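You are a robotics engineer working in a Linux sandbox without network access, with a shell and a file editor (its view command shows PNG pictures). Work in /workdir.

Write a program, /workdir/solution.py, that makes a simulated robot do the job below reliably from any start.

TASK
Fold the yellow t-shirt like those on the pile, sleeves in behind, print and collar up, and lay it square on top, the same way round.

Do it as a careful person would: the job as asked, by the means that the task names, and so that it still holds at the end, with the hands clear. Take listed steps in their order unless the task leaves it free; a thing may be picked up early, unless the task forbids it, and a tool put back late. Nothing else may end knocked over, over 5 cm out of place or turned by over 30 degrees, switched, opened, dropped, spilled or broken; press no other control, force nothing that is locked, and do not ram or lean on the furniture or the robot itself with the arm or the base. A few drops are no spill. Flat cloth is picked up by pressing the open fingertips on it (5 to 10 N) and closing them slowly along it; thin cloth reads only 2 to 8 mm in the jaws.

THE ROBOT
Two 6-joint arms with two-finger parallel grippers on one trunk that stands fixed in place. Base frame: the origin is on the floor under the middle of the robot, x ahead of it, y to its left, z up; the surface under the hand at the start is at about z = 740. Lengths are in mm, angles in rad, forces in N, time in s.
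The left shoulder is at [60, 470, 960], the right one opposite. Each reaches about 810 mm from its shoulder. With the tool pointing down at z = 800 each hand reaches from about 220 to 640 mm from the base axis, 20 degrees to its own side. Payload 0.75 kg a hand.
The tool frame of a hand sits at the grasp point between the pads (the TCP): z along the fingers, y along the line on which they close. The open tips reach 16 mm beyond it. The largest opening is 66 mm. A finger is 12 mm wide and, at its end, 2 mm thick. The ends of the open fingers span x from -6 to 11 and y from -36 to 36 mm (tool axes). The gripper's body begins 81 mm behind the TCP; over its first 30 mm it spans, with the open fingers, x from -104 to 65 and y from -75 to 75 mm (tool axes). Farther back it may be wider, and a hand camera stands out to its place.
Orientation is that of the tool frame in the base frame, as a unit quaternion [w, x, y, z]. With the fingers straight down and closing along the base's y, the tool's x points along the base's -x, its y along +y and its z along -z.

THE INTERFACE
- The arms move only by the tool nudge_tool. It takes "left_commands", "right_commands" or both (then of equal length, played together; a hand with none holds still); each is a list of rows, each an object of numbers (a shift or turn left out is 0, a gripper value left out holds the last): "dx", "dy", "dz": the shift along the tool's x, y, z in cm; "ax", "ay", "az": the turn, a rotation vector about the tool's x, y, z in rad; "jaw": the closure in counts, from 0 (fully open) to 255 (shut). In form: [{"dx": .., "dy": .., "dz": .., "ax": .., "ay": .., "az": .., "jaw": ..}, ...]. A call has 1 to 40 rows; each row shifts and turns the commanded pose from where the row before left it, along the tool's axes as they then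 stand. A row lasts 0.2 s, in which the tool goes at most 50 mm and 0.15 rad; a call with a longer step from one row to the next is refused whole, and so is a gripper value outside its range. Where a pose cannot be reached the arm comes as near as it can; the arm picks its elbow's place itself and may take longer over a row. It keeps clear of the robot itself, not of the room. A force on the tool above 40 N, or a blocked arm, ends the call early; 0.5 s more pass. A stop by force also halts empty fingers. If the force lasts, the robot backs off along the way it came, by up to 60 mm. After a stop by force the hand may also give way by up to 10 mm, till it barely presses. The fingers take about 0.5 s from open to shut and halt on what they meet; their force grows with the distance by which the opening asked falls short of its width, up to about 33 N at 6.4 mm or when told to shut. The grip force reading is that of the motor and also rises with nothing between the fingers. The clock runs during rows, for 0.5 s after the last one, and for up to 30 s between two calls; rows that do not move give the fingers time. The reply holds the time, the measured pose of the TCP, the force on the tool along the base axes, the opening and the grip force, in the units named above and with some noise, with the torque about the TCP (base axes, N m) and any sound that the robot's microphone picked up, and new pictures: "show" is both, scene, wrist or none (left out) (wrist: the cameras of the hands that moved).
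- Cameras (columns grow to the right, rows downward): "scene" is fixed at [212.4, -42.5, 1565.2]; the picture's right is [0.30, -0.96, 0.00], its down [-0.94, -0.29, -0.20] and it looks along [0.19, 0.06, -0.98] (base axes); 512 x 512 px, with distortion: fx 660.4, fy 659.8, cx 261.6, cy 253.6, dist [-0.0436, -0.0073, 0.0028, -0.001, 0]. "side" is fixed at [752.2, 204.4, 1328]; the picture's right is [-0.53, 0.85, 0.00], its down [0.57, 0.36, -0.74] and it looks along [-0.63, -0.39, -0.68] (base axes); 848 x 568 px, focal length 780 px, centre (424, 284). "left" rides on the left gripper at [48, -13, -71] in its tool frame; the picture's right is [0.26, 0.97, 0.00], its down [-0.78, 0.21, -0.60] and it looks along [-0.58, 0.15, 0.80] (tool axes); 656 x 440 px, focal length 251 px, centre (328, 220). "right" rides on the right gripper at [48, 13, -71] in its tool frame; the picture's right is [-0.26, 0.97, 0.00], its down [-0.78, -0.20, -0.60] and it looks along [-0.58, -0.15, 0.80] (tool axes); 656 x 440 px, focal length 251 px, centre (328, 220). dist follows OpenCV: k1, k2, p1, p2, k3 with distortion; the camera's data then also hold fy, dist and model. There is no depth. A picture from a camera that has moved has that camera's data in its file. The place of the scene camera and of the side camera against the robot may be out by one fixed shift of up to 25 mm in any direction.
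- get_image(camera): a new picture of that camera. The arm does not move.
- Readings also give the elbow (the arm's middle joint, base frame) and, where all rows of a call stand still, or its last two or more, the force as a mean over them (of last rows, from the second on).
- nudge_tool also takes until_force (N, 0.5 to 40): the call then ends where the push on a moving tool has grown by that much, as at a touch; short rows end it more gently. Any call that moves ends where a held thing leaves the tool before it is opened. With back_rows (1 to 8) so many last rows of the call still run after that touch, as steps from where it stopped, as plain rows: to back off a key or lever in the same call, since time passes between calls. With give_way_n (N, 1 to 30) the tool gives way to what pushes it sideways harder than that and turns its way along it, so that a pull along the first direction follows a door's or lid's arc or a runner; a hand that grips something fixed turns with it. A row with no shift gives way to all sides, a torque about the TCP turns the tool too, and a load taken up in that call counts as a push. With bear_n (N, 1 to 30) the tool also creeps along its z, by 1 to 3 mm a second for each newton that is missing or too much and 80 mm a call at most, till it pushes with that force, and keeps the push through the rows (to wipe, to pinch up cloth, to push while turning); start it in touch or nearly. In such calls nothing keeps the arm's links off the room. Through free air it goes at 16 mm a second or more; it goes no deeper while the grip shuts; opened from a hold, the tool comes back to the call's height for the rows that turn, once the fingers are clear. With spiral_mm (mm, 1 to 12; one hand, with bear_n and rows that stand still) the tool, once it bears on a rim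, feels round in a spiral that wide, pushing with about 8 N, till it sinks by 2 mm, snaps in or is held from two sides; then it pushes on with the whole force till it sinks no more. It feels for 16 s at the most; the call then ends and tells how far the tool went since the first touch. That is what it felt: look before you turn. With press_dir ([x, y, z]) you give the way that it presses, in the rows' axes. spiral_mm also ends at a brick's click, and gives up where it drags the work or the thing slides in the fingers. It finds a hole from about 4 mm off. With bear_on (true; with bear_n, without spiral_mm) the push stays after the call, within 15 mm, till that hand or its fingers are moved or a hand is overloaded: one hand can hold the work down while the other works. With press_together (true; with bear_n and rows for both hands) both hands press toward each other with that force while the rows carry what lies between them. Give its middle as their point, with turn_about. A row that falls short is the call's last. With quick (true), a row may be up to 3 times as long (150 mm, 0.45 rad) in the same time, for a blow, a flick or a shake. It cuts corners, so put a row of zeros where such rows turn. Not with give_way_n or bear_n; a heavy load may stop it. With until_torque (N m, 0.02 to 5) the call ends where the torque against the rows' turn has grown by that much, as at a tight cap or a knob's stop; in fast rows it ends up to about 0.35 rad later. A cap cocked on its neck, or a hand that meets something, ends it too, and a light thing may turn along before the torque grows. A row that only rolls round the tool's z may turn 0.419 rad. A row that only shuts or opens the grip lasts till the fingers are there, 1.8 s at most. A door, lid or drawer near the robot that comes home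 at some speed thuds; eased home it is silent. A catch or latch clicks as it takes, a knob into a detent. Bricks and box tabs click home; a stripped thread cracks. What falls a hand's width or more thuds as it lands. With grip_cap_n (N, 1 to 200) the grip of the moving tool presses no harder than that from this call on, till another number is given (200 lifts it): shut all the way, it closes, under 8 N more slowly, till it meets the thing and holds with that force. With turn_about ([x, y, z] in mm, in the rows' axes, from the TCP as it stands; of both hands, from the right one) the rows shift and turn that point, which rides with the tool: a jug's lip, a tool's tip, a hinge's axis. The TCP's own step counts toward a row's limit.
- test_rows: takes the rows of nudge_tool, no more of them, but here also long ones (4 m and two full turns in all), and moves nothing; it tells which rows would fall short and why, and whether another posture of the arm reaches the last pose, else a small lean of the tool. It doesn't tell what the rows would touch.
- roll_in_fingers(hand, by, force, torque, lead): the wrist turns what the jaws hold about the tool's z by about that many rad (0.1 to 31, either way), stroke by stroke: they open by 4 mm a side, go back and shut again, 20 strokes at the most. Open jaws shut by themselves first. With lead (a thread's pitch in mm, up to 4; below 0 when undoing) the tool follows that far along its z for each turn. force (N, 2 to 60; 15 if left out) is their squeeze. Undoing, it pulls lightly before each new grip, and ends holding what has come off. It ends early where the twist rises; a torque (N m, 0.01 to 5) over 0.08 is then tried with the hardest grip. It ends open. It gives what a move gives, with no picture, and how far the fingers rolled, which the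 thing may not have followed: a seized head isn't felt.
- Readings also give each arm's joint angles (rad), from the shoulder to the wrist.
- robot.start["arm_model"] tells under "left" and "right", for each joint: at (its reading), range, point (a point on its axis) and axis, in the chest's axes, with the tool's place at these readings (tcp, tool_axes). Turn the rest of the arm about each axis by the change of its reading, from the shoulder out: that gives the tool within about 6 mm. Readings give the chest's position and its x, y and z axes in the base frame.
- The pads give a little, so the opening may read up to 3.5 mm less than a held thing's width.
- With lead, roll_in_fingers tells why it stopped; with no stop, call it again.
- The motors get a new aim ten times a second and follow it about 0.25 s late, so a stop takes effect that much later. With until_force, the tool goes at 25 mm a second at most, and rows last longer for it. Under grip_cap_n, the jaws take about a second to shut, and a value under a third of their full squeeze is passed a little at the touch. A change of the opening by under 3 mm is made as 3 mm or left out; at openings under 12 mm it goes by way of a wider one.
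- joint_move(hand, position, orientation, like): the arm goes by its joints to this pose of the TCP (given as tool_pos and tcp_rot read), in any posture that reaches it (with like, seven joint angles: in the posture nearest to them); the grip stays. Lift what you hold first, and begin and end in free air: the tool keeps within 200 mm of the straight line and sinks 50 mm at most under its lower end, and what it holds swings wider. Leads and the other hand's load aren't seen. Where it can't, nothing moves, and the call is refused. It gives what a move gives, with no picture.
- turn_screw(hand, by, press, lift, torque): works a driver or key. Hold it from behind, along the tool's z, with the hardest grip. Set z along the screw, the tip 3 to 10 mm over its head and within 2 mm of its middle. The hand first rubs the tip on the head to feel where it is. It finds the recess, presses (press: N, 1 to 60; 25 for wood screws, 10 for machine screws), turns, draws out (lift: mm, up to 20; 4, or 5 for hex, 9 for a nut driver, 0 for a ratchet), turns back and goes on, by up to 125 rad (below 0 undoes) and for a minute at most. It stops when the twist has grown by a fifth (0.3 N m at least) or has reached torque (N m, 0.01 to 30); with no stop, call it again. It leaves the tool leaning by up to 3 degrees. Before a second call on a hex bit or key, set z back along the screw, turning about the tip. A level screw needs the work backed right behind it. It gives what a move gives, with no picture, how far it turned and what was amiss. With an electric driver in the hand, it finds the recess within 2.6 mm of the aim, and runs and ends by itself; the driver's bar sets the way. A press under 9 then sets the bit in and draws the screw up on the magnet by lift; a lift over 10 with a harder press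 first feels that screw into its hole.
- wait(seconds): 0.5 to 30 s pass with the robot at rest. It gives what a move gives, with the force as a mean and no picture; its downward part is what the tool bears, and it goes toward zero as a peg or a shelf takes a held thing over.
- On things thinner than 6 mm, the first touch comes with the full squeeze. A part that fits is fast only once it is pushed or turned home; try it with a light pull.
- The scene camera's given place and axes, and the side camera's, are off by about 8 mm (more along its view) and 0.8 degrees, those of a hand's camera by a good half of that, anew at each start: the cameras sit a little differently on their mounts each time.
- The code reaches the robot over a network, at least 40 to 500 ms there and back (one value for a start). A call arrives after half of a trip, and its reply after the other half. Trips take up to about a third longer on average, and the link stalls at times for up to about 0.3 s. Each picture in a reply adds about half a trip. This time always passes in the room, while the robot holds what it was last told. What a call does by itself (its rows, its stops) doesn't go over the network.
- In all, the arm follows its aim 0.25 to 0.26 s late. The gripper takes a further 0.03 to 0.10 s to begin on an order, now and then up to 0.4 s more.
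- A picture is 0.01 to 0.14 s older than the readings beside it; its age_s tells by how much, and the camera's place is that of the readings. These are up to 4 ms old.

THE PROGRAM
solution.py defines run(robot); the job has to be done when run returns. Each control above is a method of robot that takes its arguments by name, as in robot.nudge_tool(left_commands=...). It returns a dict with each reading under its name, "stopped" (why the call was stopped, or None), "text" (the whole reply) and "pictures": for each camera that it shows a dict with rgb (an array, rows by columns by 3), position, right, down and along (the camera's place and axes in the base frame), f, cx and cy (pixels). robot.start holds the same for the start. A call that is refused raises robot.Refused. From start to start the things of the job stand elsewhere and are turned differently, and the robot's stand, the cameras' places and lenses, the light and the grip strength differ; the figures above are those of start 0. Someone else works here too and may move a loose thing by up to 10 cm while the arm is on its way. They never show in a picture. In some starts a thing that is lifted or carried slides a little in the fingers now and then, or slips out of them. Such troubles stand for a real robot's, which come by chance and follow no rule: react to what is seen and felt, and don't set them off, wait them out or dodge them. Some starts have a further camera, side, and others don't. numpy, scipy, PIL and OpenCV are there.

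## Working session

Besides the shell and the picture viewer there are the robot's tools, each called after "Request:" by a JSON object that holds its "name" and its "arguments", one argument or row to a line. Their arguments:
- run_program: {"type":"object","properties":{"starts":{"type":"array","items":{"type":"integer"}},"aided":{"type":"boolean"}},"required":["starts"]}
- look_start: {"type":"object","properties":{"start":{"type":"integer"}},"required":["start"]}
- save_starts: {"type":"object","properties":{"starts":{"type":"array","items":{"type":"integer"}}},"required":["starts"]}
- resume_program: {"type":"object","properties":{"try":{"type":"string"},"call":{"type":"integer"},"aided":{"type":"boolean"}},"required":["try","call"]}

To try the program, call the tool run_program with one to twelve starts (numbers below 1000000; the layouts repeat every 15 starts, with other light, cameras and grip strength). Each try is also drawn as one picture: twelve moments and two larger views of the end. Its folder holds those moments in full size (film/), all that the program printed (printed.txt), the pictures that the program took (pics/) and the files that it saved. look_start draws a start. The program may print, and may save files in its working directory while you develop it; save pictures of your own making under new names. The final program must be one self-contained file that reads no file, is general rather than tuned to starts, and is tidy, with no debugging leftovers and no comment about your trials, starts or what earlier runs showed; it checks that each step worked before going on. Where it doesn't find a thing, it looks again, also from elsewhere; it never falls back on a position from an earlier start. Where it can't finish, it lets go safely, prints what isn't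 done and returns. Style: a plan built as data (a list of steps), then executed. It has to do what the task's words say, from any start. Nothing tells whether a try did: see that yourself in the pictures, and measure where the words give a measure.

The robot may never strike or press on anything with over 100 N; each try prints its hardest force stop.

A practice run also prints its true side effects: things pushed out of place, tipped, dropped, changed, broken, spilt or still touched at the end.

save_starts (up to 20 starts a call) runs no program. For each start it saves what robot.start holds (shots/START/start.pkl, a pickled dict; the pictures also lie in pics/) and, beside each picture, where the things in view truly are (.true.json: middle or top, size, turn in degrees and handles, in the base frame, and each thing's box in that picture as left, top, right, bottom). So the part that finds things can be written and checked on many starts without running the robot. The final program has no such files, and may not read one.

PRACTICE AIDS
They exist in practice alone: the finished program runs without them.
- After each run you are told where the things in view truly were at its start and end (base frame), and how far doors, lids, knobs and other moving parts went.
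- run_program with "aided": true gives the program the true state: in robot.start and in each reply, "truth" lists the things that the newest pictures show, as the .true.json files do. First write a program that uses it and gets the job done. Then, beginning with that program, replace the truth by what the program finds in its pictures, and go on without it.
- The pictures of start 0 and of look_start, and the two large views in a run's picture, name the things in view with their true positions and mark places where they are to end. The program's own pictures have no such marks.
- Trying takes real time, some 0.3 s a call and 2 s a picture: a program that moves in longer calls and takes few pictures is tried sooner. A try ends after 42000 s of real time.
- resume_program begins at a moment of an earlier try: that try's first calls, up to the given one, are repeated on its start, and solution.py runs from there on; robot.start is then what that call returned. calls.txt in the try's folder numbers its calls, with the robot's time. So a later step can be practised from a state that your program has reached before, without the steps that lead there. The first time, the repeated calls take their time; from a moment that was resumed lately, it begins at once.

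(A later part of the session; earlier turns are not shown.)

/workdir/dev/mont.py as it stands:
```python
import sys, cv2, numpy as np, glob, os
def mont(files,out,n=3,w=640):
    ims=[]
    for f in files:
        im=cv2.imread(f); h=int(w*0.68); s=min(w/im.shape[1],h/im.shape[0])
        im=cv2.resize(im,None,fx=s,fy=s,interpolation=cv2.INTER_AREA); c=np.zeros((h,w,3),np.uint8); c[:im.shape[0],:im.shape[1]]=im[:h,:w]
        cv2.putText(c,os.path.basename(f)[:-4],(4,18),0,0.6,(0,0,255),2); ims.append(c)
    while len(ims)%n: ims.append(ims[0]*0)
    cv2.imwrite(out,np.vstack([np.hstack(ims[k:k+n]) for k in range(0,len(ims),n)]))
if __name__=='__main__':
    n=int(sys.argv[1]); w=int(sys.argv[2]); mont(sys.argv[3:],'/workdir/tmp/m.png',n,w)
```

Request:
{"name": "run_program", "arguments": {
  "starts": [3,14,10,4,8,11,12,13,7,0],
  "aided": true
}}

```text
start 3: the program ran to its end; ended at 23 s after 13 calls; force stops 0; side effects: none; picture: runs/004_start3/film.png
truly, at the start (base frame, mm): yellow t-shirt middle [462.0, 154.0, 742.0], its own corners (two of the hem, then the upper outer ends) [[279.0, -65.0, 742.0], [196.0, 257.0, 742.0], [510.0, 426.0, 743.0], [636.0, -62.0, 743.0]], the middle of its top edge [658.0, 204.0, 742.0], 100% lying open; folded yellow t-shirt middle [412.0, -341.0, 792.0], turned -100.0 degrees; folded yellow t-shirt middle [421.0, -351.0, 771.0], turned -99.0 degrees; folded yellow t-shirt middle [416.0, -345.0, 750.0], turned -101.0 degrees
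truly, at the end (base frame, mm): yellow t-shirt middle [454.0, 151.0, 746.0], its own corners (two of the hem, then the upper outer ends) [[285.0, -47.0, 742.0], [249.0, 277.0, 742.0], [408.0, 309.0, 742.0], [625.0, -33.0, 742.0]], the middle of its top edge [639.0, 234.0, 742.0], 83% lying open; folded yellow t-shirt middle [412.0, -341.0, 792.0], turned -100.0 degrees
('pinch', 66, True)
[above] t=2.4 wall=2489 stop=None
    left [421.5 278.4 803.4] err [1.  3.  5.4] rot [ 0.1  0.5 -0.3] F [2.2, -0.2, 1.8] open 66.0 0.0
    right [ 383.3 -377.1  982. ] err [3.3 2.9 2. ] rot [-0.1  1.6  0.3] F [6.3, 1.9, 1.1] open 66.0 0.1
[on] t=3.9 wall=2497 stop=None
    left [421.6 277.7 757.1] err [1.1 2.3 7.1] rot [ 0.1  0.4 -0.1] F [-0.8, 0.6, 7.2] open 66.0 0.0
[close] t=12.5 wall=2618 stop=None
    left [421.7 275.3 756.8] err [ 1.2 -0.1  6.8] rot [-0.2  0.1  0. ] F [-0.7, 2.3, 9.5] open 7.6 3.7
[half] t=14.8 wall=2645 stop=None
    left [429.1 234.3 828.5] err [-3.6  4.  -1.4] rot [0.2 1.1 0.2] F [-6.2, 4.5, 1.0] open 4.6 33.1
[fold] t=17.0 wall=2667 stop=None
    left [441.8 190.3 774.1] err [-1.9  5.  -0.9] rot [0.3 1.1 0.1] F [-7.2, 7.9, 2.1] open 4.4 32.8
[open] t=18.1 wall=2676 stop=None
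    left [441.7 190.  773.9] err [-2.   4.7 -1.1] rot [0.8 1.2 0.1] F [-8.2, 8.5, 2.8] open 32.4 0.1
[out] t=19.4 wall=2685 stop=None
    left [447.7 165.6 808.7] err [-2.3  4.5 -1.3] rot [0.9 0.7 0.6] F [-8.1, 6.7, 1.0] open 32.4 0.0
[up] t=20.6 wall=2687 stop=None
    left [447.2 164.5 882.8] err [ -2.8   3.4 -17.2] rot [1.6 1.8 0.4] F [-1.7, 1.0, -4.2] open 32.4 0.1
[park] t=22.5 wall=2689 stop=None
    left [381.6 419.5 977.5] err [ 1.6 -0.5 -2.5] rot [0.7 1.1 0.3] F [6.0, -1.0, 2.3] open 32.4 0.0
{'centre': [454.0, 151.0, 746.0], 'own_corners': [[285.0, -47.0, 742.0], [249.0, 277.0, 742.0], [408.0, 309.0, 742.0], [625.0, -33.0, 742.0]], 'neck': [639.0, 234.0, 742.0], 'top_z': 778.0, 'lies_open': 0.83, 'corners': [[285.0, -47.0, 742.0], [617.0, -43.0, 742.0], [630.0, 290.0, 742.0], [249.0, 277.0, 742.0]]}

start 14: the program ran to its end; ended at 20 s after 13 calls; force stops 0; side effects: none; picture: runs/004_start14/film.png
truly, at the start (base frame, mm): yellow t-shirt middle [462.0, 153.0, 742.0], its own corners (two of the hem, then the upper outer ends) [[276.0, -63.0, 742.0], [198.0, 261.0, 742.0], [515.0, 426.0, 743.0], [633.0, -65.0, 743.0]], the middle of its top edge [659.0, 201.0, 742.0], 100% lying open; folded yellow t-shirt middle [462.0, -299.0, 792.0], turned -97.0 degrees; folded yellow t-shirt middle [471.0, -307.0, 771.0], turned -96.0 degrees; folded yellow t-shirt middle [466.0, -303.0, 750.0], turned -99.0 degrees
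truly, at the end (base frame, mm): yellow t-shirt middle [455.0, 151.0, 745.0], its own corners (two of the hem, then the upper outer ends) [[276.0, -44.0, 742.0], [251.0, 279.0, 742.0], [429.0, 333.0, 741.0], [624.0, -45.0, 742.0]], the middle of its top edge [644.0, 222.0, 742.0], 85% lying open; folded yellow t-shirt middle [462.0, -299.0, 792.0], turned -97.0 degrees; folded yellow t-shirt middle [471.0, -307.0, 771.0], turned -96.0 degrees; folded yellow t-shirt middle [466.0, -303.0, 750.0], turned -99.0 degrees
('pinch', 40, True)
[above] t=2.2 wall=2488 stop=None
    left [421.7 289.2 803.7] err [1.9 1.2 5.7] rot [ 0.3  0.6 -0.4] F [1.5, -0.2, 2.5] open 40.0 0.0
    right [ 381.9 -377.1  984.1] err [1.9 2.9 4.1] rot [-0.5  1.3  0.1] F [6.6, 2.1, 0.5] open 40.0 0.0
[on] t=3.5 wall=2494 stop=None
    left [421.7 289.4 757.4] err [1.9 1.4 7.4] rot [ 0.1  0.4 -0.4] F [0.5, 0.2, 7.3] open 40.0 0.1
[close] t=11.4 wall=2643 stop=None
    left [422.5 285.4 757.3] err [ 2.7 -2.6  7.3] rot [-0.3 -0.2 -0.2] F [0.4, -0.6, 8.1] open 4.9 8.8
[half] t=13.5 wall=2665 stop=None
    left [430.6 236.8 827.9] err [-3.   1.6 -2.2] rot [ 0.3  1.1 -0.4] F [-5.6, 4.2, 0.5] open 4.3 6.7
[fold] t=15.5 wall=2685 stop=None
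    left [441.8 189.  772.5] err [-2.8  4.  -2.5] rot [ 0.5  1.1 -0.1] F [-7.1, 8.2, 1.7] open 4.3 6.5
[open] t=16.4 wall=2692 stop=None
    left [442.1 188.8 772.5] err [-2.5  3.8 -2.5] rot [ 0.5  1.1 -0.1] F [-4.7, 5.2, 2.1] open 32.1 0.1
[out] t=17.4 wall=2695 stop=None
    left [448.7 163.9 806.6] err [-1.8  3.2 -3.4] rot [0.8 0.7 0.2] F [-8.8, 10.0, 1.6] open 32.1 0.1
[up] t=18.5 wall=2696 stop=None
    left [449.1 162.1 883.1] err [ -1.4   1.4 -16.9] rot [1.8 1.9 0.1] F [-0.1, 1.2, -3.2] open 32.1 0.0
[park] t=20.3 wall=2697 stop=None
    left [383.4 418.3 977.2] err [ 3.4 -1.7 -2.8] rot [0.3 1.1 0. ] F [5.1, -1.1, 1.2] open 32.1 0.1
{'centre': [455.0, 151.0, 745.0], 'own_corners': [[276.0, -44.0, 742.0], [251.0, 279.0, 742.0], [429.0, 333.0, 741.0], [624.0, -45.0, 742.0]], 'neck': [644.0, 222.0, 742.0], 'top_z': 771.0, 'lies_open': 0.85, 'corners': [[616.0, -54.0, 743.0], [642.0, 279.0, 743.0], [251.0, 279.0, 742.0], [276.0, -44.0, 742.0]]}

start 10: the program ran to its end; ended at 24 s after 13 calls; force stops 0; side effects: none; picture: runs/004_start10/film.png
truly, at the start (base frame, mm): yellow t-shirt middle [447.0, 139.0, 742.0], its own corners (two of the hem, then the upper outer ends) [[228.0, -43.0, 742.0], [204.0, 289.0, 742.0], [544.0, 399.0, 743.0], [580.0, -104.0, 743.0]], the middle of its top edge [649.0, 154.0, 742.0], 100% lying open; folded yellow t-shirt middle [399.0, -294.0, 792.0], turned -95.0 degrees; folded yellow t-shirt middle [409.0, -300.0, 771.0], turned -94.0 degrees; folded yellow t-shirt middle [403.0, -296.0, 750.0], turned -96.0 degrees
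truly, at the end (base frame, mm): yellow t-shirt middle [441.0, 143.0, 745.0], its own corners (two of the hem, then the upper outer ends) [[233.0, -11.0, 742.0], [280.0, 306.0, 742.0], [435.0, 315.0, 741.0], [571.0, -71.0, 742.0]], the middle of its top edge [638.0, 188.0, 742.0], 82% lying open; folded yellow t-shirt middle [399.0, -294.0, 792.0], turned -95.0 degrees; folded yellow t-shirt middle [409.0, -300.0, 771.0], turned -94.0 degrees; folded yellow t-shirt middle [403.0, -296.0, 750.0], turned -96.0 degrees
('pinch', 66, False)
[above] t=2.6 wall=2469 stop=None
    left [426.5 266.8 802.2] err [-1.7  0.1  4.2] rot [ 0.6  0.6 -0.7] F [-2.0, 1.1, 2.3] open 66.0 0.1
    right [ 382.4 -377.7  977.6] err [ 2.4  2.3 -2.4] rot [-0.5  1.4  0. ] F [2.3, 1.1, -2.2] open 66.0 0.0
[on] t=4.3 wall=2474 stop=None
    left [429.1 265.2 757.6] err [ 0.9 -1.5  9.6] rot [ 0.1 -0.1 -0.5] F [-3.5, 1.6, 12.7] open 65.8 0.1
[close] t=10.0 wall=2581 stop=None
    left [430.8 263.  757.7] err [ 2.6 -3.7  9.7] rot [-0.2 -0.5 -0.5] F [0.5, -1.4, 11.4] open 4.0 26.1
[half] t=13.0 wall=2614 stop=None
    left [431.2 222.1 830.1] err [-1.6  3.6 -0.2] rot [ 0.4  0.9 -0.2] F [-6.3, 5.9, 0.7] open 3.8 25.4
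[fold] t=15.8 wall=2647 stop=None
    left [433.  177.4 775.2] err [-1.9  3.5  0.2] rot [0.4 1.2 0.1] F [-5.6, 7.5, 2.3] open 3.8 25.2
[open] t=17.8 wall=2663 stop=None
    left [433.  177.3 774.7] err [-1.9  3.4 -0.3] rot [0.5 1.1 0.1] F [0.0, -0.7, -1.0] open 31.9 0.0
[out] t=19.1 wall=2674 stop=None
    left [435.5 151.8 809.4] err [-1.2  2.8 -0.6] rot [0.7 0.8 0.2] F [-8.2, 8.6, 2.4] open 31.9 0.2
[up] t=20.6 wall=2678 stop=None
    left [435.  151.9 882.3] err [ -1.7   2.9 -17.7] rot [2.  2.  0.2] F [0.8, 0.8, -4.3] open 31.9 0.0
[park] t=22.9 wall=2679 stop=None
    left [380.2 416.5 980.3] err [ 0.2 -3.5  0.3] rot [0.5 1.  0.1] F [6.5, -1.2, 0.0] open 31.9 0.1
{'centre': [441.0, 143.0, 745.0], 'own_corners': [[233.0, -11.0, 742.0], [280.0, 306.0, 742.0], [435.0, 315.0, 741.0], [571.0, -71.0, 742.0]], 'neck': [638.0, 188.0, 742.0], 'top_z': 779.0, 'lies_open': 0.82, 'corners': [[561.0, -79.0, 742.0], [645.0, 244.0, 748.0], [280.0, 306.0, 742.0], [233.0, -11.0, 742.0]]}

start 4: the program ran to its end; ended at 24 s after 13 calls; force stops 0; side effects: none; picture: runs/004_start4/film.png
truly, at the start (base frame, mm): yellow t-shirt middle [470.0, 106.0, 742.0], its own corners (two of the hem, then the upper outer ends) [[233.0, -53.0, 742.0], [244.0, 280.0, 742.0], [593.0, 354.0, 743.0], [576.0, -150.0, 743.0]], the middle of its top edge [673.0, 99.0, 742.0], 100% lying open; folded yellow t-shirt middle [351.0, -304.0, 792.0], turned -88.0 degrees; folded yellow t-shirt middle [364.0, -303.0, 771.0], turned -87.0 degrees; folded yellow t-shirt middle [357.0, -300.0, 750.0], turned -89.0 degrees
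truly, at the end (base frame, mm): yellow t-shirt middle [464.0, 98.0, 745.0], its own corners (two of the hem, then the upper outer ends) [[236.0, -44.0, 742.0], [287.0, 284.0, 745.0], [485.0, 272.0, 741.0], [577.0, -138.0, 742.0]], the middle of its top edge [666.0, 115.0, 742.0], 87% lying open; folded yellow t-shirt middle [351.0, -304.0, 792.0], turned -88.0 degrees; folded yellow t-shirt middle [364.0, -303.0, 771.0], turned -87.0 degrees; folded yellow t-shirt middle [357.0, -300.0, 750.0], turned -89.0 degrees
('pinch', 28, False)
[above] t=2.1 wall=2469 stop=None
    left [457.5 254.3 799.6] err [-7.7  1.2  1.6] rot [ 0.7  1.1 -0.1] F [-6.0, 3.8, 1.4] open 28.0 0.0
    right [ 381.4 -377.6  981.7] err [1.4 2.4 1.7] rot [-0.3  1.3  0. ] F [5.9, 2.0, 0.5] open 28.0 0.0
[on] t=3.7 wall=2476 stop=None
    left [462.1 252.1 757.1] err [-3.1 -1.   9.1] rot [0.3 0.2 0.1] F [-3.9, 2.0, 11.9] open 28.0 0.2
[close] t=11.1 wall=2625 stop=None
    left [464.1 250.3 757.5] err [-1.1 -2.8  9.5] rot [-0.2  0.  -0.2] F [-1.4, -0.8, 10.3] open 3.9 3.6
[half] t=13.8 wall=2663 stop=None
    left [457.9 199.5 829.8] err [-4.9  3.8 -0.5] rot [ 0.3  1.3 -0.4] F [-6.9, 6.5, 0.4] open 2.0 33.0
[fold] t=16.6 wall=2690 stop=None
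    left [458.7 146.  774.1] err [-2.8  4.8 -0.9] rot [ 0.5  1.5 -0.2] F [-8.9, 11.3, 1.9] open 2.0 33.3
[open] t=17.8 wall=2700 stop=None
    left [458.8 146.  773.9] err [-2.7  4.8 -1.1] rot [ 0.8  1.5 -0.2] F [-7.6, 9.1, 2.1] open 31.9 0.1
[out] t=19.2 wall=2704 stop=None
    left [457.7 120.6 808.3] err [-3.   4.4 -1.7] rot [0.9 1.2 0.2] F [-9.4, 9.8, 1.6] open 31.9 0.1
[up] t=20.4 wall=2704 stop=None
    left [457.8 120.9 842.2] err [ -2.9   4.7 -57.8] rot [1.  1.2 0.1] F [-3.7, 3.5, -0.8] open 31.9 0.0
[park] t=22.9 wall=2706 stop=None
    left [378.5 419.8 930. ] err [ -1.5  -0.2 -50. ] rot [ 0.5  1.  -0.2] F [5.3, -1.2, 0.0] open 31.9 0.2
{'centre': [464.0, 98.0, 745.0], 'own_corners': [[236.0, -44.0, 742.0], [287.0, 284.0, 745.0], [485.0, 272.0, 741.0], [577.0, -138.0, 742.0]], 'neck': [666.0, 115.0, 742.0], 'top_z': 776.0, 'lies_open': 0.87, 'corners': [[567.0, -145.0, 743.0], [680.0, 170.0, 742.0], [287.0, 284.0, 745.0], [236.0, -44.0, 742.0]]}

start 8: the program crashed; ended at 8 s after 8 calls; force stops 1, the hardest at 40 N; side effects: none; picture: runs/004_start8/film.png
truly, at the start (base frame, mm): yellow t-shirt middle [439.0, 106.0, 742.0], its own corners (two of the hem, then the upper outer ends) [[205.0, -57.0, 742.0], [211.0, 276.0, 742.0], [559.0, 356.0, 743.0], [549.0, -149.0, 743.0]], the middle of its top edge [642.0, 102.0, 742.0], 100% lying open; folded yellow t-shirt middle [465.0, -332.0, 792.0], turned -69.0 degrees; folded yellow t-shirt middle [476.0, -333.0, 771.0], turned -68.0 degrees; folded yellow t-shirt middle [469.0, -328.0, 750.0], turned -70.0 degrees
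truly, at the end (base frame, mm): yellow t-shirt middle [439.0, 106.0, 742.0], its own corners (two of the hem, then the upper outer ends) [[205.0, -57.0, 742.0], [211.0, 276.0, 742.0], [559.0, 356.0, 743.0], [549.0, -149.0, 743.0]], the middle of its top edge [642.0, 102.0, 742.0], 100% lying open; folded yellow t-shirt middle [465.0, -332.0, 792.0], turned -69.0 degrees; folded yellow t-shirt middle [476.0, -333.0, 771.0], turned -68.0 degrees; folded yellow t-shirt middle [469.0, -328.0, 750.0], turned -70.0 degrees
('scoop', 55, False)
[above] t=2.3 wall=2470 stop=None
    left [428.4 300.1 815.6] err [-5.   1.3  2.5] rot [ 0.9  1.1 -0.1] F [-5.2, -0.8, 1.7] open 30.0 0.0
    right [ 382.8 -376.5  982.9] err [2.8 3.5 2.9] rot [-0.3  1.1  0.1] F [5.9, 3.0, 0.8] open 30.0 0.1
[on] t=3.8 wall=2472 stop=None
    left [427.3 300.  770.1] err [-6.1  1.2 13. ] rot [-0.7  1.2 -0.1] F [-10.6, 6.0, 21.0] open 28.1 0.0
[in] t=5.4 wall=2475 stop=stopped in row 5 (left hand): the force on the tool passed its limit at 40 N (the readings are from after the stop); the commanded pose is now the measured one
    left [431.8 297.4 771.3] err [-0.7 53.6 14.2] rot [-1.1  1.5  1.3] F [1.4, 0.3, 0.0] open 29.7 0.0
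[close] t=7.5 wall=2480 stop=None
    left [430.  303.2 763.7] err [-2.6 50.8 16.9] rot [-1.3  1.5  1.4] F [-6.2, -1.3, 8.0] open 0.0 25.9
Traceback (most recent call last):
  File "solution.py", line 128, in run
    b.play({h:path[:7]},'half'); b.snap('left')
    ~~~~~~^^^^^^^^^^^^^^^^^^^^^
  File "solution.py", line 39, in play
    s.last=s.r.nudge_tool(**args,**kw)
           ~~~~~~~~~~~~~~^^^^^^^^^^^^^
Refused: row 1 steps farther than a row can; nothing moved

start 11: the program crashed; ended at 13 s after 10 calls; force stops 1, the hardest at 41 N; side effects: none; picture: runs/004_start11/film.png
truly, at the start (base frame, mm): yellow t-shirt middle [459.0, 93.0, 742.0], its own corners (two of the hem, then the upper outer ends) [[229.0, -75.0, 742.0], [227.0, 258.0, 742.0], [572.0, 346.0, 743.0], [576.0, -159.0, 743.0]], the middle of its top edge [662.0, 94.0, 742.0], 100% lying open; folded yellow t-shirt middle [421.0, -396.0, 792.0], turned -105.0 degrees; folded yellow t-shirt middle [430.0, -405.0, 771.0], turned -103.0 degrees; folded yellow t-shirt middle [425.0, -396.0, 750.0], turned -106.0 degrees
truly, at the end (base frame, mm): yellow t-shirt middle [460.0, 94.0, 742.0], its own corners (two of the hem, then the upper outer ends) [[232.0, -74.0, 742.0], [227.0, 257.0, 742.0], [572.0, 346.0, 742.0], [574.0, -158.0, 743.0]], the middle of its top edge [662.0, 94.0, 742.0], 100% lying open; folded yellow t-shirt middle [421.0, -396.0, 792.0], turned -105.0 degrees; folded yellow t-shirt middle [430.0, -405.0, 771.0], turned -103.0 degrees; folded yellow t-shirt middle [425.0, -396.0, 750.0], turned -106.0 degrees
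('scoop', 55, True)
[above] t=2.5 wall=2489 stop=None
    left [442.4 285.2 814.1] err [-6.4 -1.   1. ] rot [ 0.6  1.2 -0.1] F [-5.8, 0.0, 2.4] open 30.1 0.1
    right [421.8  67.9 794.8] err [ 1.7 -4.8 -5.2] rot [-1.4  1.  -0.4] F [-3.7, -7.3, 2.3] open 30.1 0.1
[on] t=4.0 wall=2497 stop=None
    left [442.4 286.  768.3] err [-6.4 -0.2 11.2] rot [-0.5  1.3 -0.4] F [-11.7, 6.6, 20.1] open 27.3 0.0
    right [423.8  71.5 757. ] err [ 3.7 -1.2  9. ] rot [-0.2  0.2 -0.2] F [-1.2, -2.0, 7.6] open 30.1 0.1
[in] t=5.6 wall=2525 stop=stopped in row 5 (left hand): the force on the tool passed its limit at 41 N (the readings are from after the stop); the commanded pose is now the measured one
    left [445.5 284.1 769.5] err [-3.7 52.9 12.4] rot [-1.   1.7  1. ] F [-0.6, -1.6, 2.2] open 29.4 0.0
[close] t=7.8 wall=2552 stop=None
    left [444.5 290.6 763.2] err [-4.6 50.8 16.4] rot [-1.   1.2  0.8] F [-4.4, -3.6, 6.5] open 0.0 15.3
[up] t=9.3 wall=2563 stop=None
    right [422.2  70.6 893. ] err [ 2.1 -2.1 -7. ] rot [-1.2  0.7 -0.2] F [-0.2, -0.1, -3.9] open 30.1 0.1
[park] t=12.0 wall=2566 stop=None
    right [ 383.7 -376.   985.9] err [3.7 4.  5.9] rot [ 1.1  0.2 -0.1] F [6.1, 1.9, 0.3] open 30.1 0.2
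Traceback (most recent call last):
  File "solution.py", line 128, in run
    b.play({h:path[:7]},'half'); b.snap('left')
    ~~~~~~^^^^^^^^^^^^^^^^^^^^^
  File "solution.py", line 39, in play
    s.last=s.r.nudge_tool(**args,**kw)
           ~~~~~~~~~~~~~~^^^^^^^^^^^^^
Refused: row 1 steps farther than a row can; nothing moved

start 12: the program crashed; ended at 14 s after 10 calls; force stops 1, the hardest at 42 N; side effects: none; picture: runs/004_start12/film.png
truly, at the start (base frame, mm): yellow t-shirt middle [437.0, 91.0, 742.0], its own corners (two of the hem, then the upper outer ends) [[192.0, -55.0, 742.0], [222.0, 277.0, 742.0], [574.0, 331.0, 743.0], [525.0, -169.0, 742.0]], the middle of its top edge [639.0, 72.0, 742.0], 100% lying open; folded yellow t-shirt middle [352.0, -350.0, 792.0], turned -84.0 degrees; folded yellow t-shirt middle [365.0, -345.0, 771.0], turned -83.0 degrees; folded yellow t-shirt middle [358.0, -342.0, 750.0], turned -86.0 degrees
truly, at the end (base frame, mm): yellow t-shirt middle [438.0, 92.0, 742.0], its own corners (two of the hem, then the upper outer ends) [[198.0, -53.0, 742.0], [223.0, 277.0, 742.0], [574.0, 331.0, 742.0], [524.0, -168.0, 743.0]], the middle of its top edge [639.0, 73.0, 742.0], 100% lying open; folded yellow t-shirt middle [352.0, -350.0, 792.0], turned -84.0 degrees; folded yellow t-shirt middle [365.0, -345.0, 771.0], turned -83.0 degrees; folded yellow t-shirt middle [358.0, -342.0, 750.0], turned -86.0 degrees
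('scoop', 35, True)
[above] t=2.3 wall=2469 stop=None
    left [439.5 278.  814.1] err [-5.3  2.5  1.2] rot [ 0.5  0.9 -0.2] F [-3.3, 0.3, 1.8] open 29.9 0.1
    right [397.6  69.  798.2] err [ 1.2 -4.8 -1.8] rot [-1.7  0.7 -0.5] F [-6.2, -12.2, 2.1] open 29.9 0.0
[on] t=4.0 wall=2478 stop=None
    left [439.5 277.9 764.7] err [-5.3  2.4  7.8] rot [ 0.1  0.8 -0.2] F [-9.7, 4.9, 15.8] open 29.2 0.1
    right [399.1  73.1 758.7] err [ 2.7 -0.7 10.7] rot [-0.2  0.1 -0.2] F [-6.7, -10.8, 9.7] open 29.9 0.1
[in] t=5.8 wall=2511 stop=stopped in row 5 (left hand): the force on the tool passed its limit at 42 N (the readings are from after the stop); the commanded pose is now the measured one
    left [439.9 277.3 765.2] err [ 0.1 56.6  8.3] rot [0.2 2.4 2.1] F [0.2, -0.1, 0.5] open 29.9 0.0
[close] t=8.7 wall=2565 stop=None
    left [443.6 286.  762.6] err [ 2.7 53.  12.3] rot [0.  1.3 1.7] F [0.1, -1.8, 2.2] open 0.0 22.8
[up] t=10.4 wall=2577 stop=None
    right [396.8  70.1 893.9] err [ 0.4 -3.7 -6.1] rot [-1.1  0.6 -0.2] F [-1.1, -0.7, -3.8] open 29.9 0.1
[park] t=13.3 wall=2580 stop=None
    right [ 380.2 -378.2  985.3] err [0.2 1.8 5.3] rot [ 1.3 -0.1 -0.2] F [5.6, 1.7, -0.3] open 29.9 0.0
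Traceback (most recent call last):
  File "solution.py", line 128, in run
    b.play({h:path[:7]},'half'); b.snap('left')
    ~~~~~~^^^^^^^^^^^^^^^^^^^^^
  File "solution.py", line 39, in play
    s.last=s.r.nudge_tool(**args,**kw)
           ~~~~~~~~~~~~~~^^^^^^^^^^^^^
Refused: row 1 steps farther than a row can; nothing moved

start 13: the program crashed; ended at 12 s after 10 calls; force stops 1, the hardest at 48 N; side effects: none; picture: runs/004_start13/film.png
truly, at the start (base frame, mm): yellow t-shirt middle [431.0, 71.0, 742.0], its own corners (two of the hem, then the upper outer ends) [[184.0, -71.0, 742.0], [217.0, 260.0, 742.0], [571.0, 311.0, 743.0], [520.0, -191.0, 743.0]], the middle of its top edge [633.0, 51.0, 742.0], 100% lying open; folded yellow t-shirt middle [359.0, -326.0, 792.0], turned -75.0 degrees; folded yellow t-shirt middle [371.0, -323.0, 771.0], turned -74.0 degrees; folded yellow t-shirt middle [364.0, -318.0, 750.0], turned -77.0 degrees
truly, at the end (base frame, mm): yellow t-shirt middle [432.0, 73.0, 742.0], its own corners (two of the hem, then the upper outer ends) [[190.0, -71.0, 742.0], [218.0, 259.0, 742.0], [571.0, 311.0, 742.0], [517.0, -189.0, 742.0]], the middle of its top edge [633.0, 52.0, 742.0], 100% lying open; folded yellow t-shirt middle [359.0, -326.0, 792.0], turned -75.0 degrees; folded yellow t-shirt middle [371.0, -323.0, 771.0], turned -74.0 degrees; folded yellow t-shirt middle [364.0, -318.0, 750.0], turned -77.0 degrees
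('scoop', 65, True)
[above] t=2.6 wall=2469 stop=None
    left [433.6 269.2 813.4] err [-7.4  0.4  1.2] rot [ 0.7  1.  -0.1] F [-6.1, -0.6, 3.3] open 30.1 0.2
    right [387.7  47.1 796.3] err [-1.9 -8.5 -3.7] rot [-1.3  1.1 -0.1] F [-7.1, -10.6, 2.1] open 30.1 0.0
[on] t=4.2 wall=2482 stop=stopped in row 4 (left hand): the force on the tool passed its limit at 48 N (the readings are from after the stop); the commanded pose is now the measured one
    left [434.7 269.3 779.3] err [-6.3  0.5 23.1] rot [-0.7  1.9 -0.4] F [-0.1, 0.3, 3.2] open 30.1 0.0
    right [391.2  53.4 763.4] err [ 1.6 -2.2 15.4] rot [-0.3  0.1 -0.1] F [2.3, 5.5, 2.1] open 29.7 0.0
[in] t=6.2 wall=2506 stop=None
    left [428.3 217.  778.6] err [-7.2  2.9 22.4] rot [-0.3  1.4 -0.6] F [0.3, 0.8, -1.2] open 30.1 0.1
[close] t=7.9 wall=2535 stop=None
    left [428.5 218.  780.1] err [-7.7 -2.4 35.5] rot [-1.1  1.8 -0.8] F [-13.2, 2.8, 23.5] open 0.0 24.2
[up] t=9.3 wall=2546 stop=None
    right [390.3  51.3 902.4] err [ 0.7 -4.3  2.4] rot [-1.7  1.1 -0.2] F [0.6, -0.6, -2.5] open 30.1 0.1
[park] t=11.9 wall=2550 stop=None
    right [ 380.4 -381.9  995.8] err [ 0.4 -1.9 15.8] rot [ 0.6  0.6 -0.2] F [6.6, 1.0, 1.4] open 30.1 0.1
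Traceback (most recent call last):
  File "solution.py", line 128, in run
    b.play({h:path[:7]},'half'); b.snap('left')
    ~~~~~~^^^^^^^^^^^^^^^^^^^^^
  File "solution.py", line 39, in play
    s.last=s.r.nudge_tool(**args,**kw)
           ~~~~~~~~~~~~~~^^^^^^^^^^^^^
Refused: row 1 steps farther than a row can; nothing moved

start 7: the program ran to its end; ended at 23 s after 13 calls; force stops 0; side effects: none; picture: runs/004_start7/film.png
truly, at the start (base frame, mm): yellow t-shirt middle [436.0, 70.0, 742.0], its own corners (two of the hem, then the upper outer ends) [[205.0, -97.0, 742.0], [204.0, 236.0, 742.0], [550.0, 323.0, 743.0], [552.0, -182.0, 743.0]], the middle of its top edge [639.0, 70.0, 742.0], 100% lying open; folded yellow t-shirt middle [334.0, -373.0, 792.0], turned -111.0 degrees; folded yellow t-shirt middle [342.0, -379.0, 771.0], turned -110.0 degrees; folded yellow t-shirt middle [337.0, -370.0, 750.0], turned -113.0 degrees
truly, at the end (base frame, mm): yellow t-shirt middle [436.0, 70.0, 742.0], its own corners (two of the hem, then the upper outer ends) [[205.0, -97.0, 742.0], [204.0, 236.0, 742.0], [550.0, 323.0, 742.0], [552.0, -182.0, 742.0]], the middle of its top edge [639.0, 71.0, 742.0], 100% lying open; folded yellow t-shirt middle [334.0, -373.0, 792.0], turned -111.0 degrees; folded yellow t-shirt middle [342.0, -379.0, 771.0], turned -110.0 degrees; folded yellow t-shirt middle [337.0, -370.0, 750.0], turned -113.0 degrees
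('edge', 8, 60)
[above] t=1.9 wall=2469 stop=None
    left [427.1 233.2 816.7] err [ 1.1 -1.5  6.4] rot [ 0.4  0.6 -0.3] F [0.0, -1.2, 2.3] open 59.9 0.0
    right [ 380.4 -377.2  980.6] err [0.4 2.8 0.6] rot [-0.2  1.4  0. ] F [5.9, 1.5, 1.9] open 59.9 0.0
[on] t=3.4 wall=2472 stop=None
    left [425.7 233.8 760.5] err [-0.3 -0.9 10.2] rot [ 0.3  0.5 -0.2] F [-1.0, 0.2, 12.9] open 60.2 0.0
[close] t=10.9 wall=2564 stop=None
    left [426.8 236.  757.6] err [0.8 1.3 7.3] rot [0.2 0.4 0. ] F [-3.0, 3.6, 9.0] open 0.0 6.4
[half] t=13.3 wall=2577 stop=None
    left [424.4 169.5 830.1] err [-2.2  3.9 -0.2] rot [ 0.6  0.9 -0.3] F [-5.4, 6.1, 1.5] open 0.0 6.1
[fold] t=16.0 wall=2580 stop=None
    left [424.9  99.4 775.9] err [-1.5  4.2  0.9] rot [-0.1  1.   0.2] F [-2.2, 1.9, 1.6] open 0.0 6.4
[open] t=17.4 wall=2583 stop=None
    left [425.5  99.7 773.5] err [-0.9  4.5 -1.5] rot [-0.1  0.9 -0. ] F [1.7, -2.7, 0.9] open 31.9 0.1
[out] t=18.3 wall=2586 stop=None
    left [423.4  98.9 776. ] err [ -3.1  28.7 -34. ] rot [0.2 1.1 0. ] F [-6.3, 8.9, 1.2] open 31.9 0.0
[up] t=19.6 wall=2588 stop=None
    left [424.8  98.1 863.8] err [ -1.7  27.9 -36.2] rot [0.5 1.1 0. ] F [-1.2, 2.1, -0.3] open 31.9 0.0
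[park] t=22.2 wall=2591 stop=None
    left [380.4 443.4 946.8] err [  0.4  23.4 -33.2] rot [-0.3  0.9 -0. ] F [5.9, -1.7, 0.6] open 31.9 0.0
{'centre': [436.0, 70.0, 742.0], 'own_corners': [[205.0, -97.0, 742.0], [204.0, 236.0, 742.0], [550.0, 323.0, 742.0], [552.0, -182.0, 742.0]], 'neck': [639.0, 71.0, 742.0], 'top_z': 748.0, 'lies_open': 1.0, 'corners': [[205.0, -97.0, 742.0], [552.0, -182.0, 742.0], [550.0, 323.0, 742.0], [204.0, 236.0, 742.0]]}

start 0: the program ran to its end; ended at 19 s after 13 calls; force stops 0; side effects: none; picture: runs/004_start0/film.png
truly, at the start (base frame, mm): yellow t-shirt middle [450.0, 47.0, 742.0], its own corners (two of the hem, then the upper outer ends) [[217.0, -118.0, 742.0], [220.0, 215.0, 742.0], [567.0, 298.0, 743.0], [563.0, -207.0, 743.0]], the middle of its top edge [653.0, 45.0, 742.0], 100% lying open; folded yellow t-shirt middle [393.0, -441.0, 792.0], turned -79.0 degrees; folded yellow t-shirt middle [405.0, -435.0, 771.0], turned -78.0 degrees; folded yellow t-shirt middle [398.0, -431.0, 750.0], turned -81.0 degrees
truly, at the end (base frame, mm): yellow t-shirt middle [450.0, 48.0, 742.0], its own corners (two of the hem, then the upper outer ends) [[218.0, -115.0, 742.0], [225.0, 218.0, 742.0], [559.0, 297.0, 742.0], [561.0, -204.0, 742.0]], the middle of its top edge [652.0, 47.0, 742.0], 100% lying open; folded yellow t-shirt middle [393.0, -441.0, 792.0], turned -79.0 degrees; folded yellow t-shirt middle [405.0, -435.0, 771.0], turned -78.0 degrees; folded yellow t-shirt middle [398.0, -431.0, 750.0], turned -81.0 degrees
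('edge', 15, 40)
[above] t=2.2 wall=2490 stop=None
    left [440.6 212.5 817.7] err [-1.4 -0.9  6.6] rot [ 0.4  0.6 -0.3] F [0.5, -1.9, 1.8] open 39.9 0.1
    right [ 382.2 -376.3  978.9] err [ 2.2  3.7 -1.1] rot [-0.3  1.4  0.2] F [5.4, 2.6, 0.4] open 39.9 0.0
[on] t=3.8 wall=2493 stop=None
    left [440.6 211.9 764.6] err [-1.4 -1.5 13.5] rot [ 0.1  0.5 -0.4] F [-4.7, 3.5, 16.7] open 40.1 0.5
[close] t=8.1 wall=2553 stop=None
    left [444.3 215.8 762. ] err [ 2.3  2.4 10.9] rot [-0.1  0.1  0.2] F [-3.0, 3.9, 9.6] open 0.0 26.2
[half] t=10.2 wall=2568 stop=stopped in row 4 (left hand): the held thing left the tool; the commanded pose is now the measured one
    left [438.8 205.  800. ] err [ -3.7  61.4 -32.5] rot [-11.7   2.1  -0.2] F [0.6, -0.2, 0.6] open 0.0 25.9
[fold] t=12.6 wall=2572 stop=None
    left [436.3 124.9 760.2] err [ -4.4  53.4 -14.8] rot [-11.9   2.2  -0.1] F [-7.3, 8.0, 2.4] open 0.0 25.6
[open] t=13.7 wall=2578 stop=None
    left [438.2 125.2 761.8] err [ -2.5  53.7 -13.2] rot [-11.7   1.9  -0.2] F [-4.4, 6.5, 4.4] open 31.7 0.0
[out] t=14.8 wall=2586 stop=None
    left [439.1 109.2 799.5] err [ -1.4  62.7 -10.5] rot [-11.7   1.8   0.3] F [-7.2, 8.8, 0.8] open 31.9 0.1
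[up] t=16.1 wall=2587 stop=None
    left [436.  123.3 873.5] err [ -4.5  76.8 -26.5] rot [-10.6   2.9  -0. ] F [0.7, 0.4, -3.1] open 31.9 0.1
[park] t=18.6 wall=2590 stop=None
    left [379.6 503.6 886.1] err [ -0.4  83.6 -93.9] rot [-12.4   1.8   0.2] F [5.9, 1.4, -0.8] open 31.9 0.1
{'centre': [450.0, 48.0, 742.0], 'own_corners': [[218.0, -115.0, 742.0], [225.0, 218.0, 742.0], [559.0, 297.0, 742.0], [561.0, -204.0, 742.0]], 'neck': [652.0, 47.0, 742.0], 'top_z': 748.0, 'lies_open': 1.0, 'corners': [[218.0, -115.0, 742.0], [561.0, -204.0, 742.0], [559.0, 297.0, 742.0], [225.0, 218.0, 742.0]]}
```

```bash
cd /workdir; F=""; for s in 3 14 10 4; do F="$F $(ls runs/004_start$s/pics/*left.png | grep -v 000_) $(ls runs/004_start$s/pics/*scene.png | tail -1) $(ls runs/004_start$s/pics/*side.png | tail -1)"; done; python3 dev/mont.py 4 440 $F
```

```text
(no output)
```

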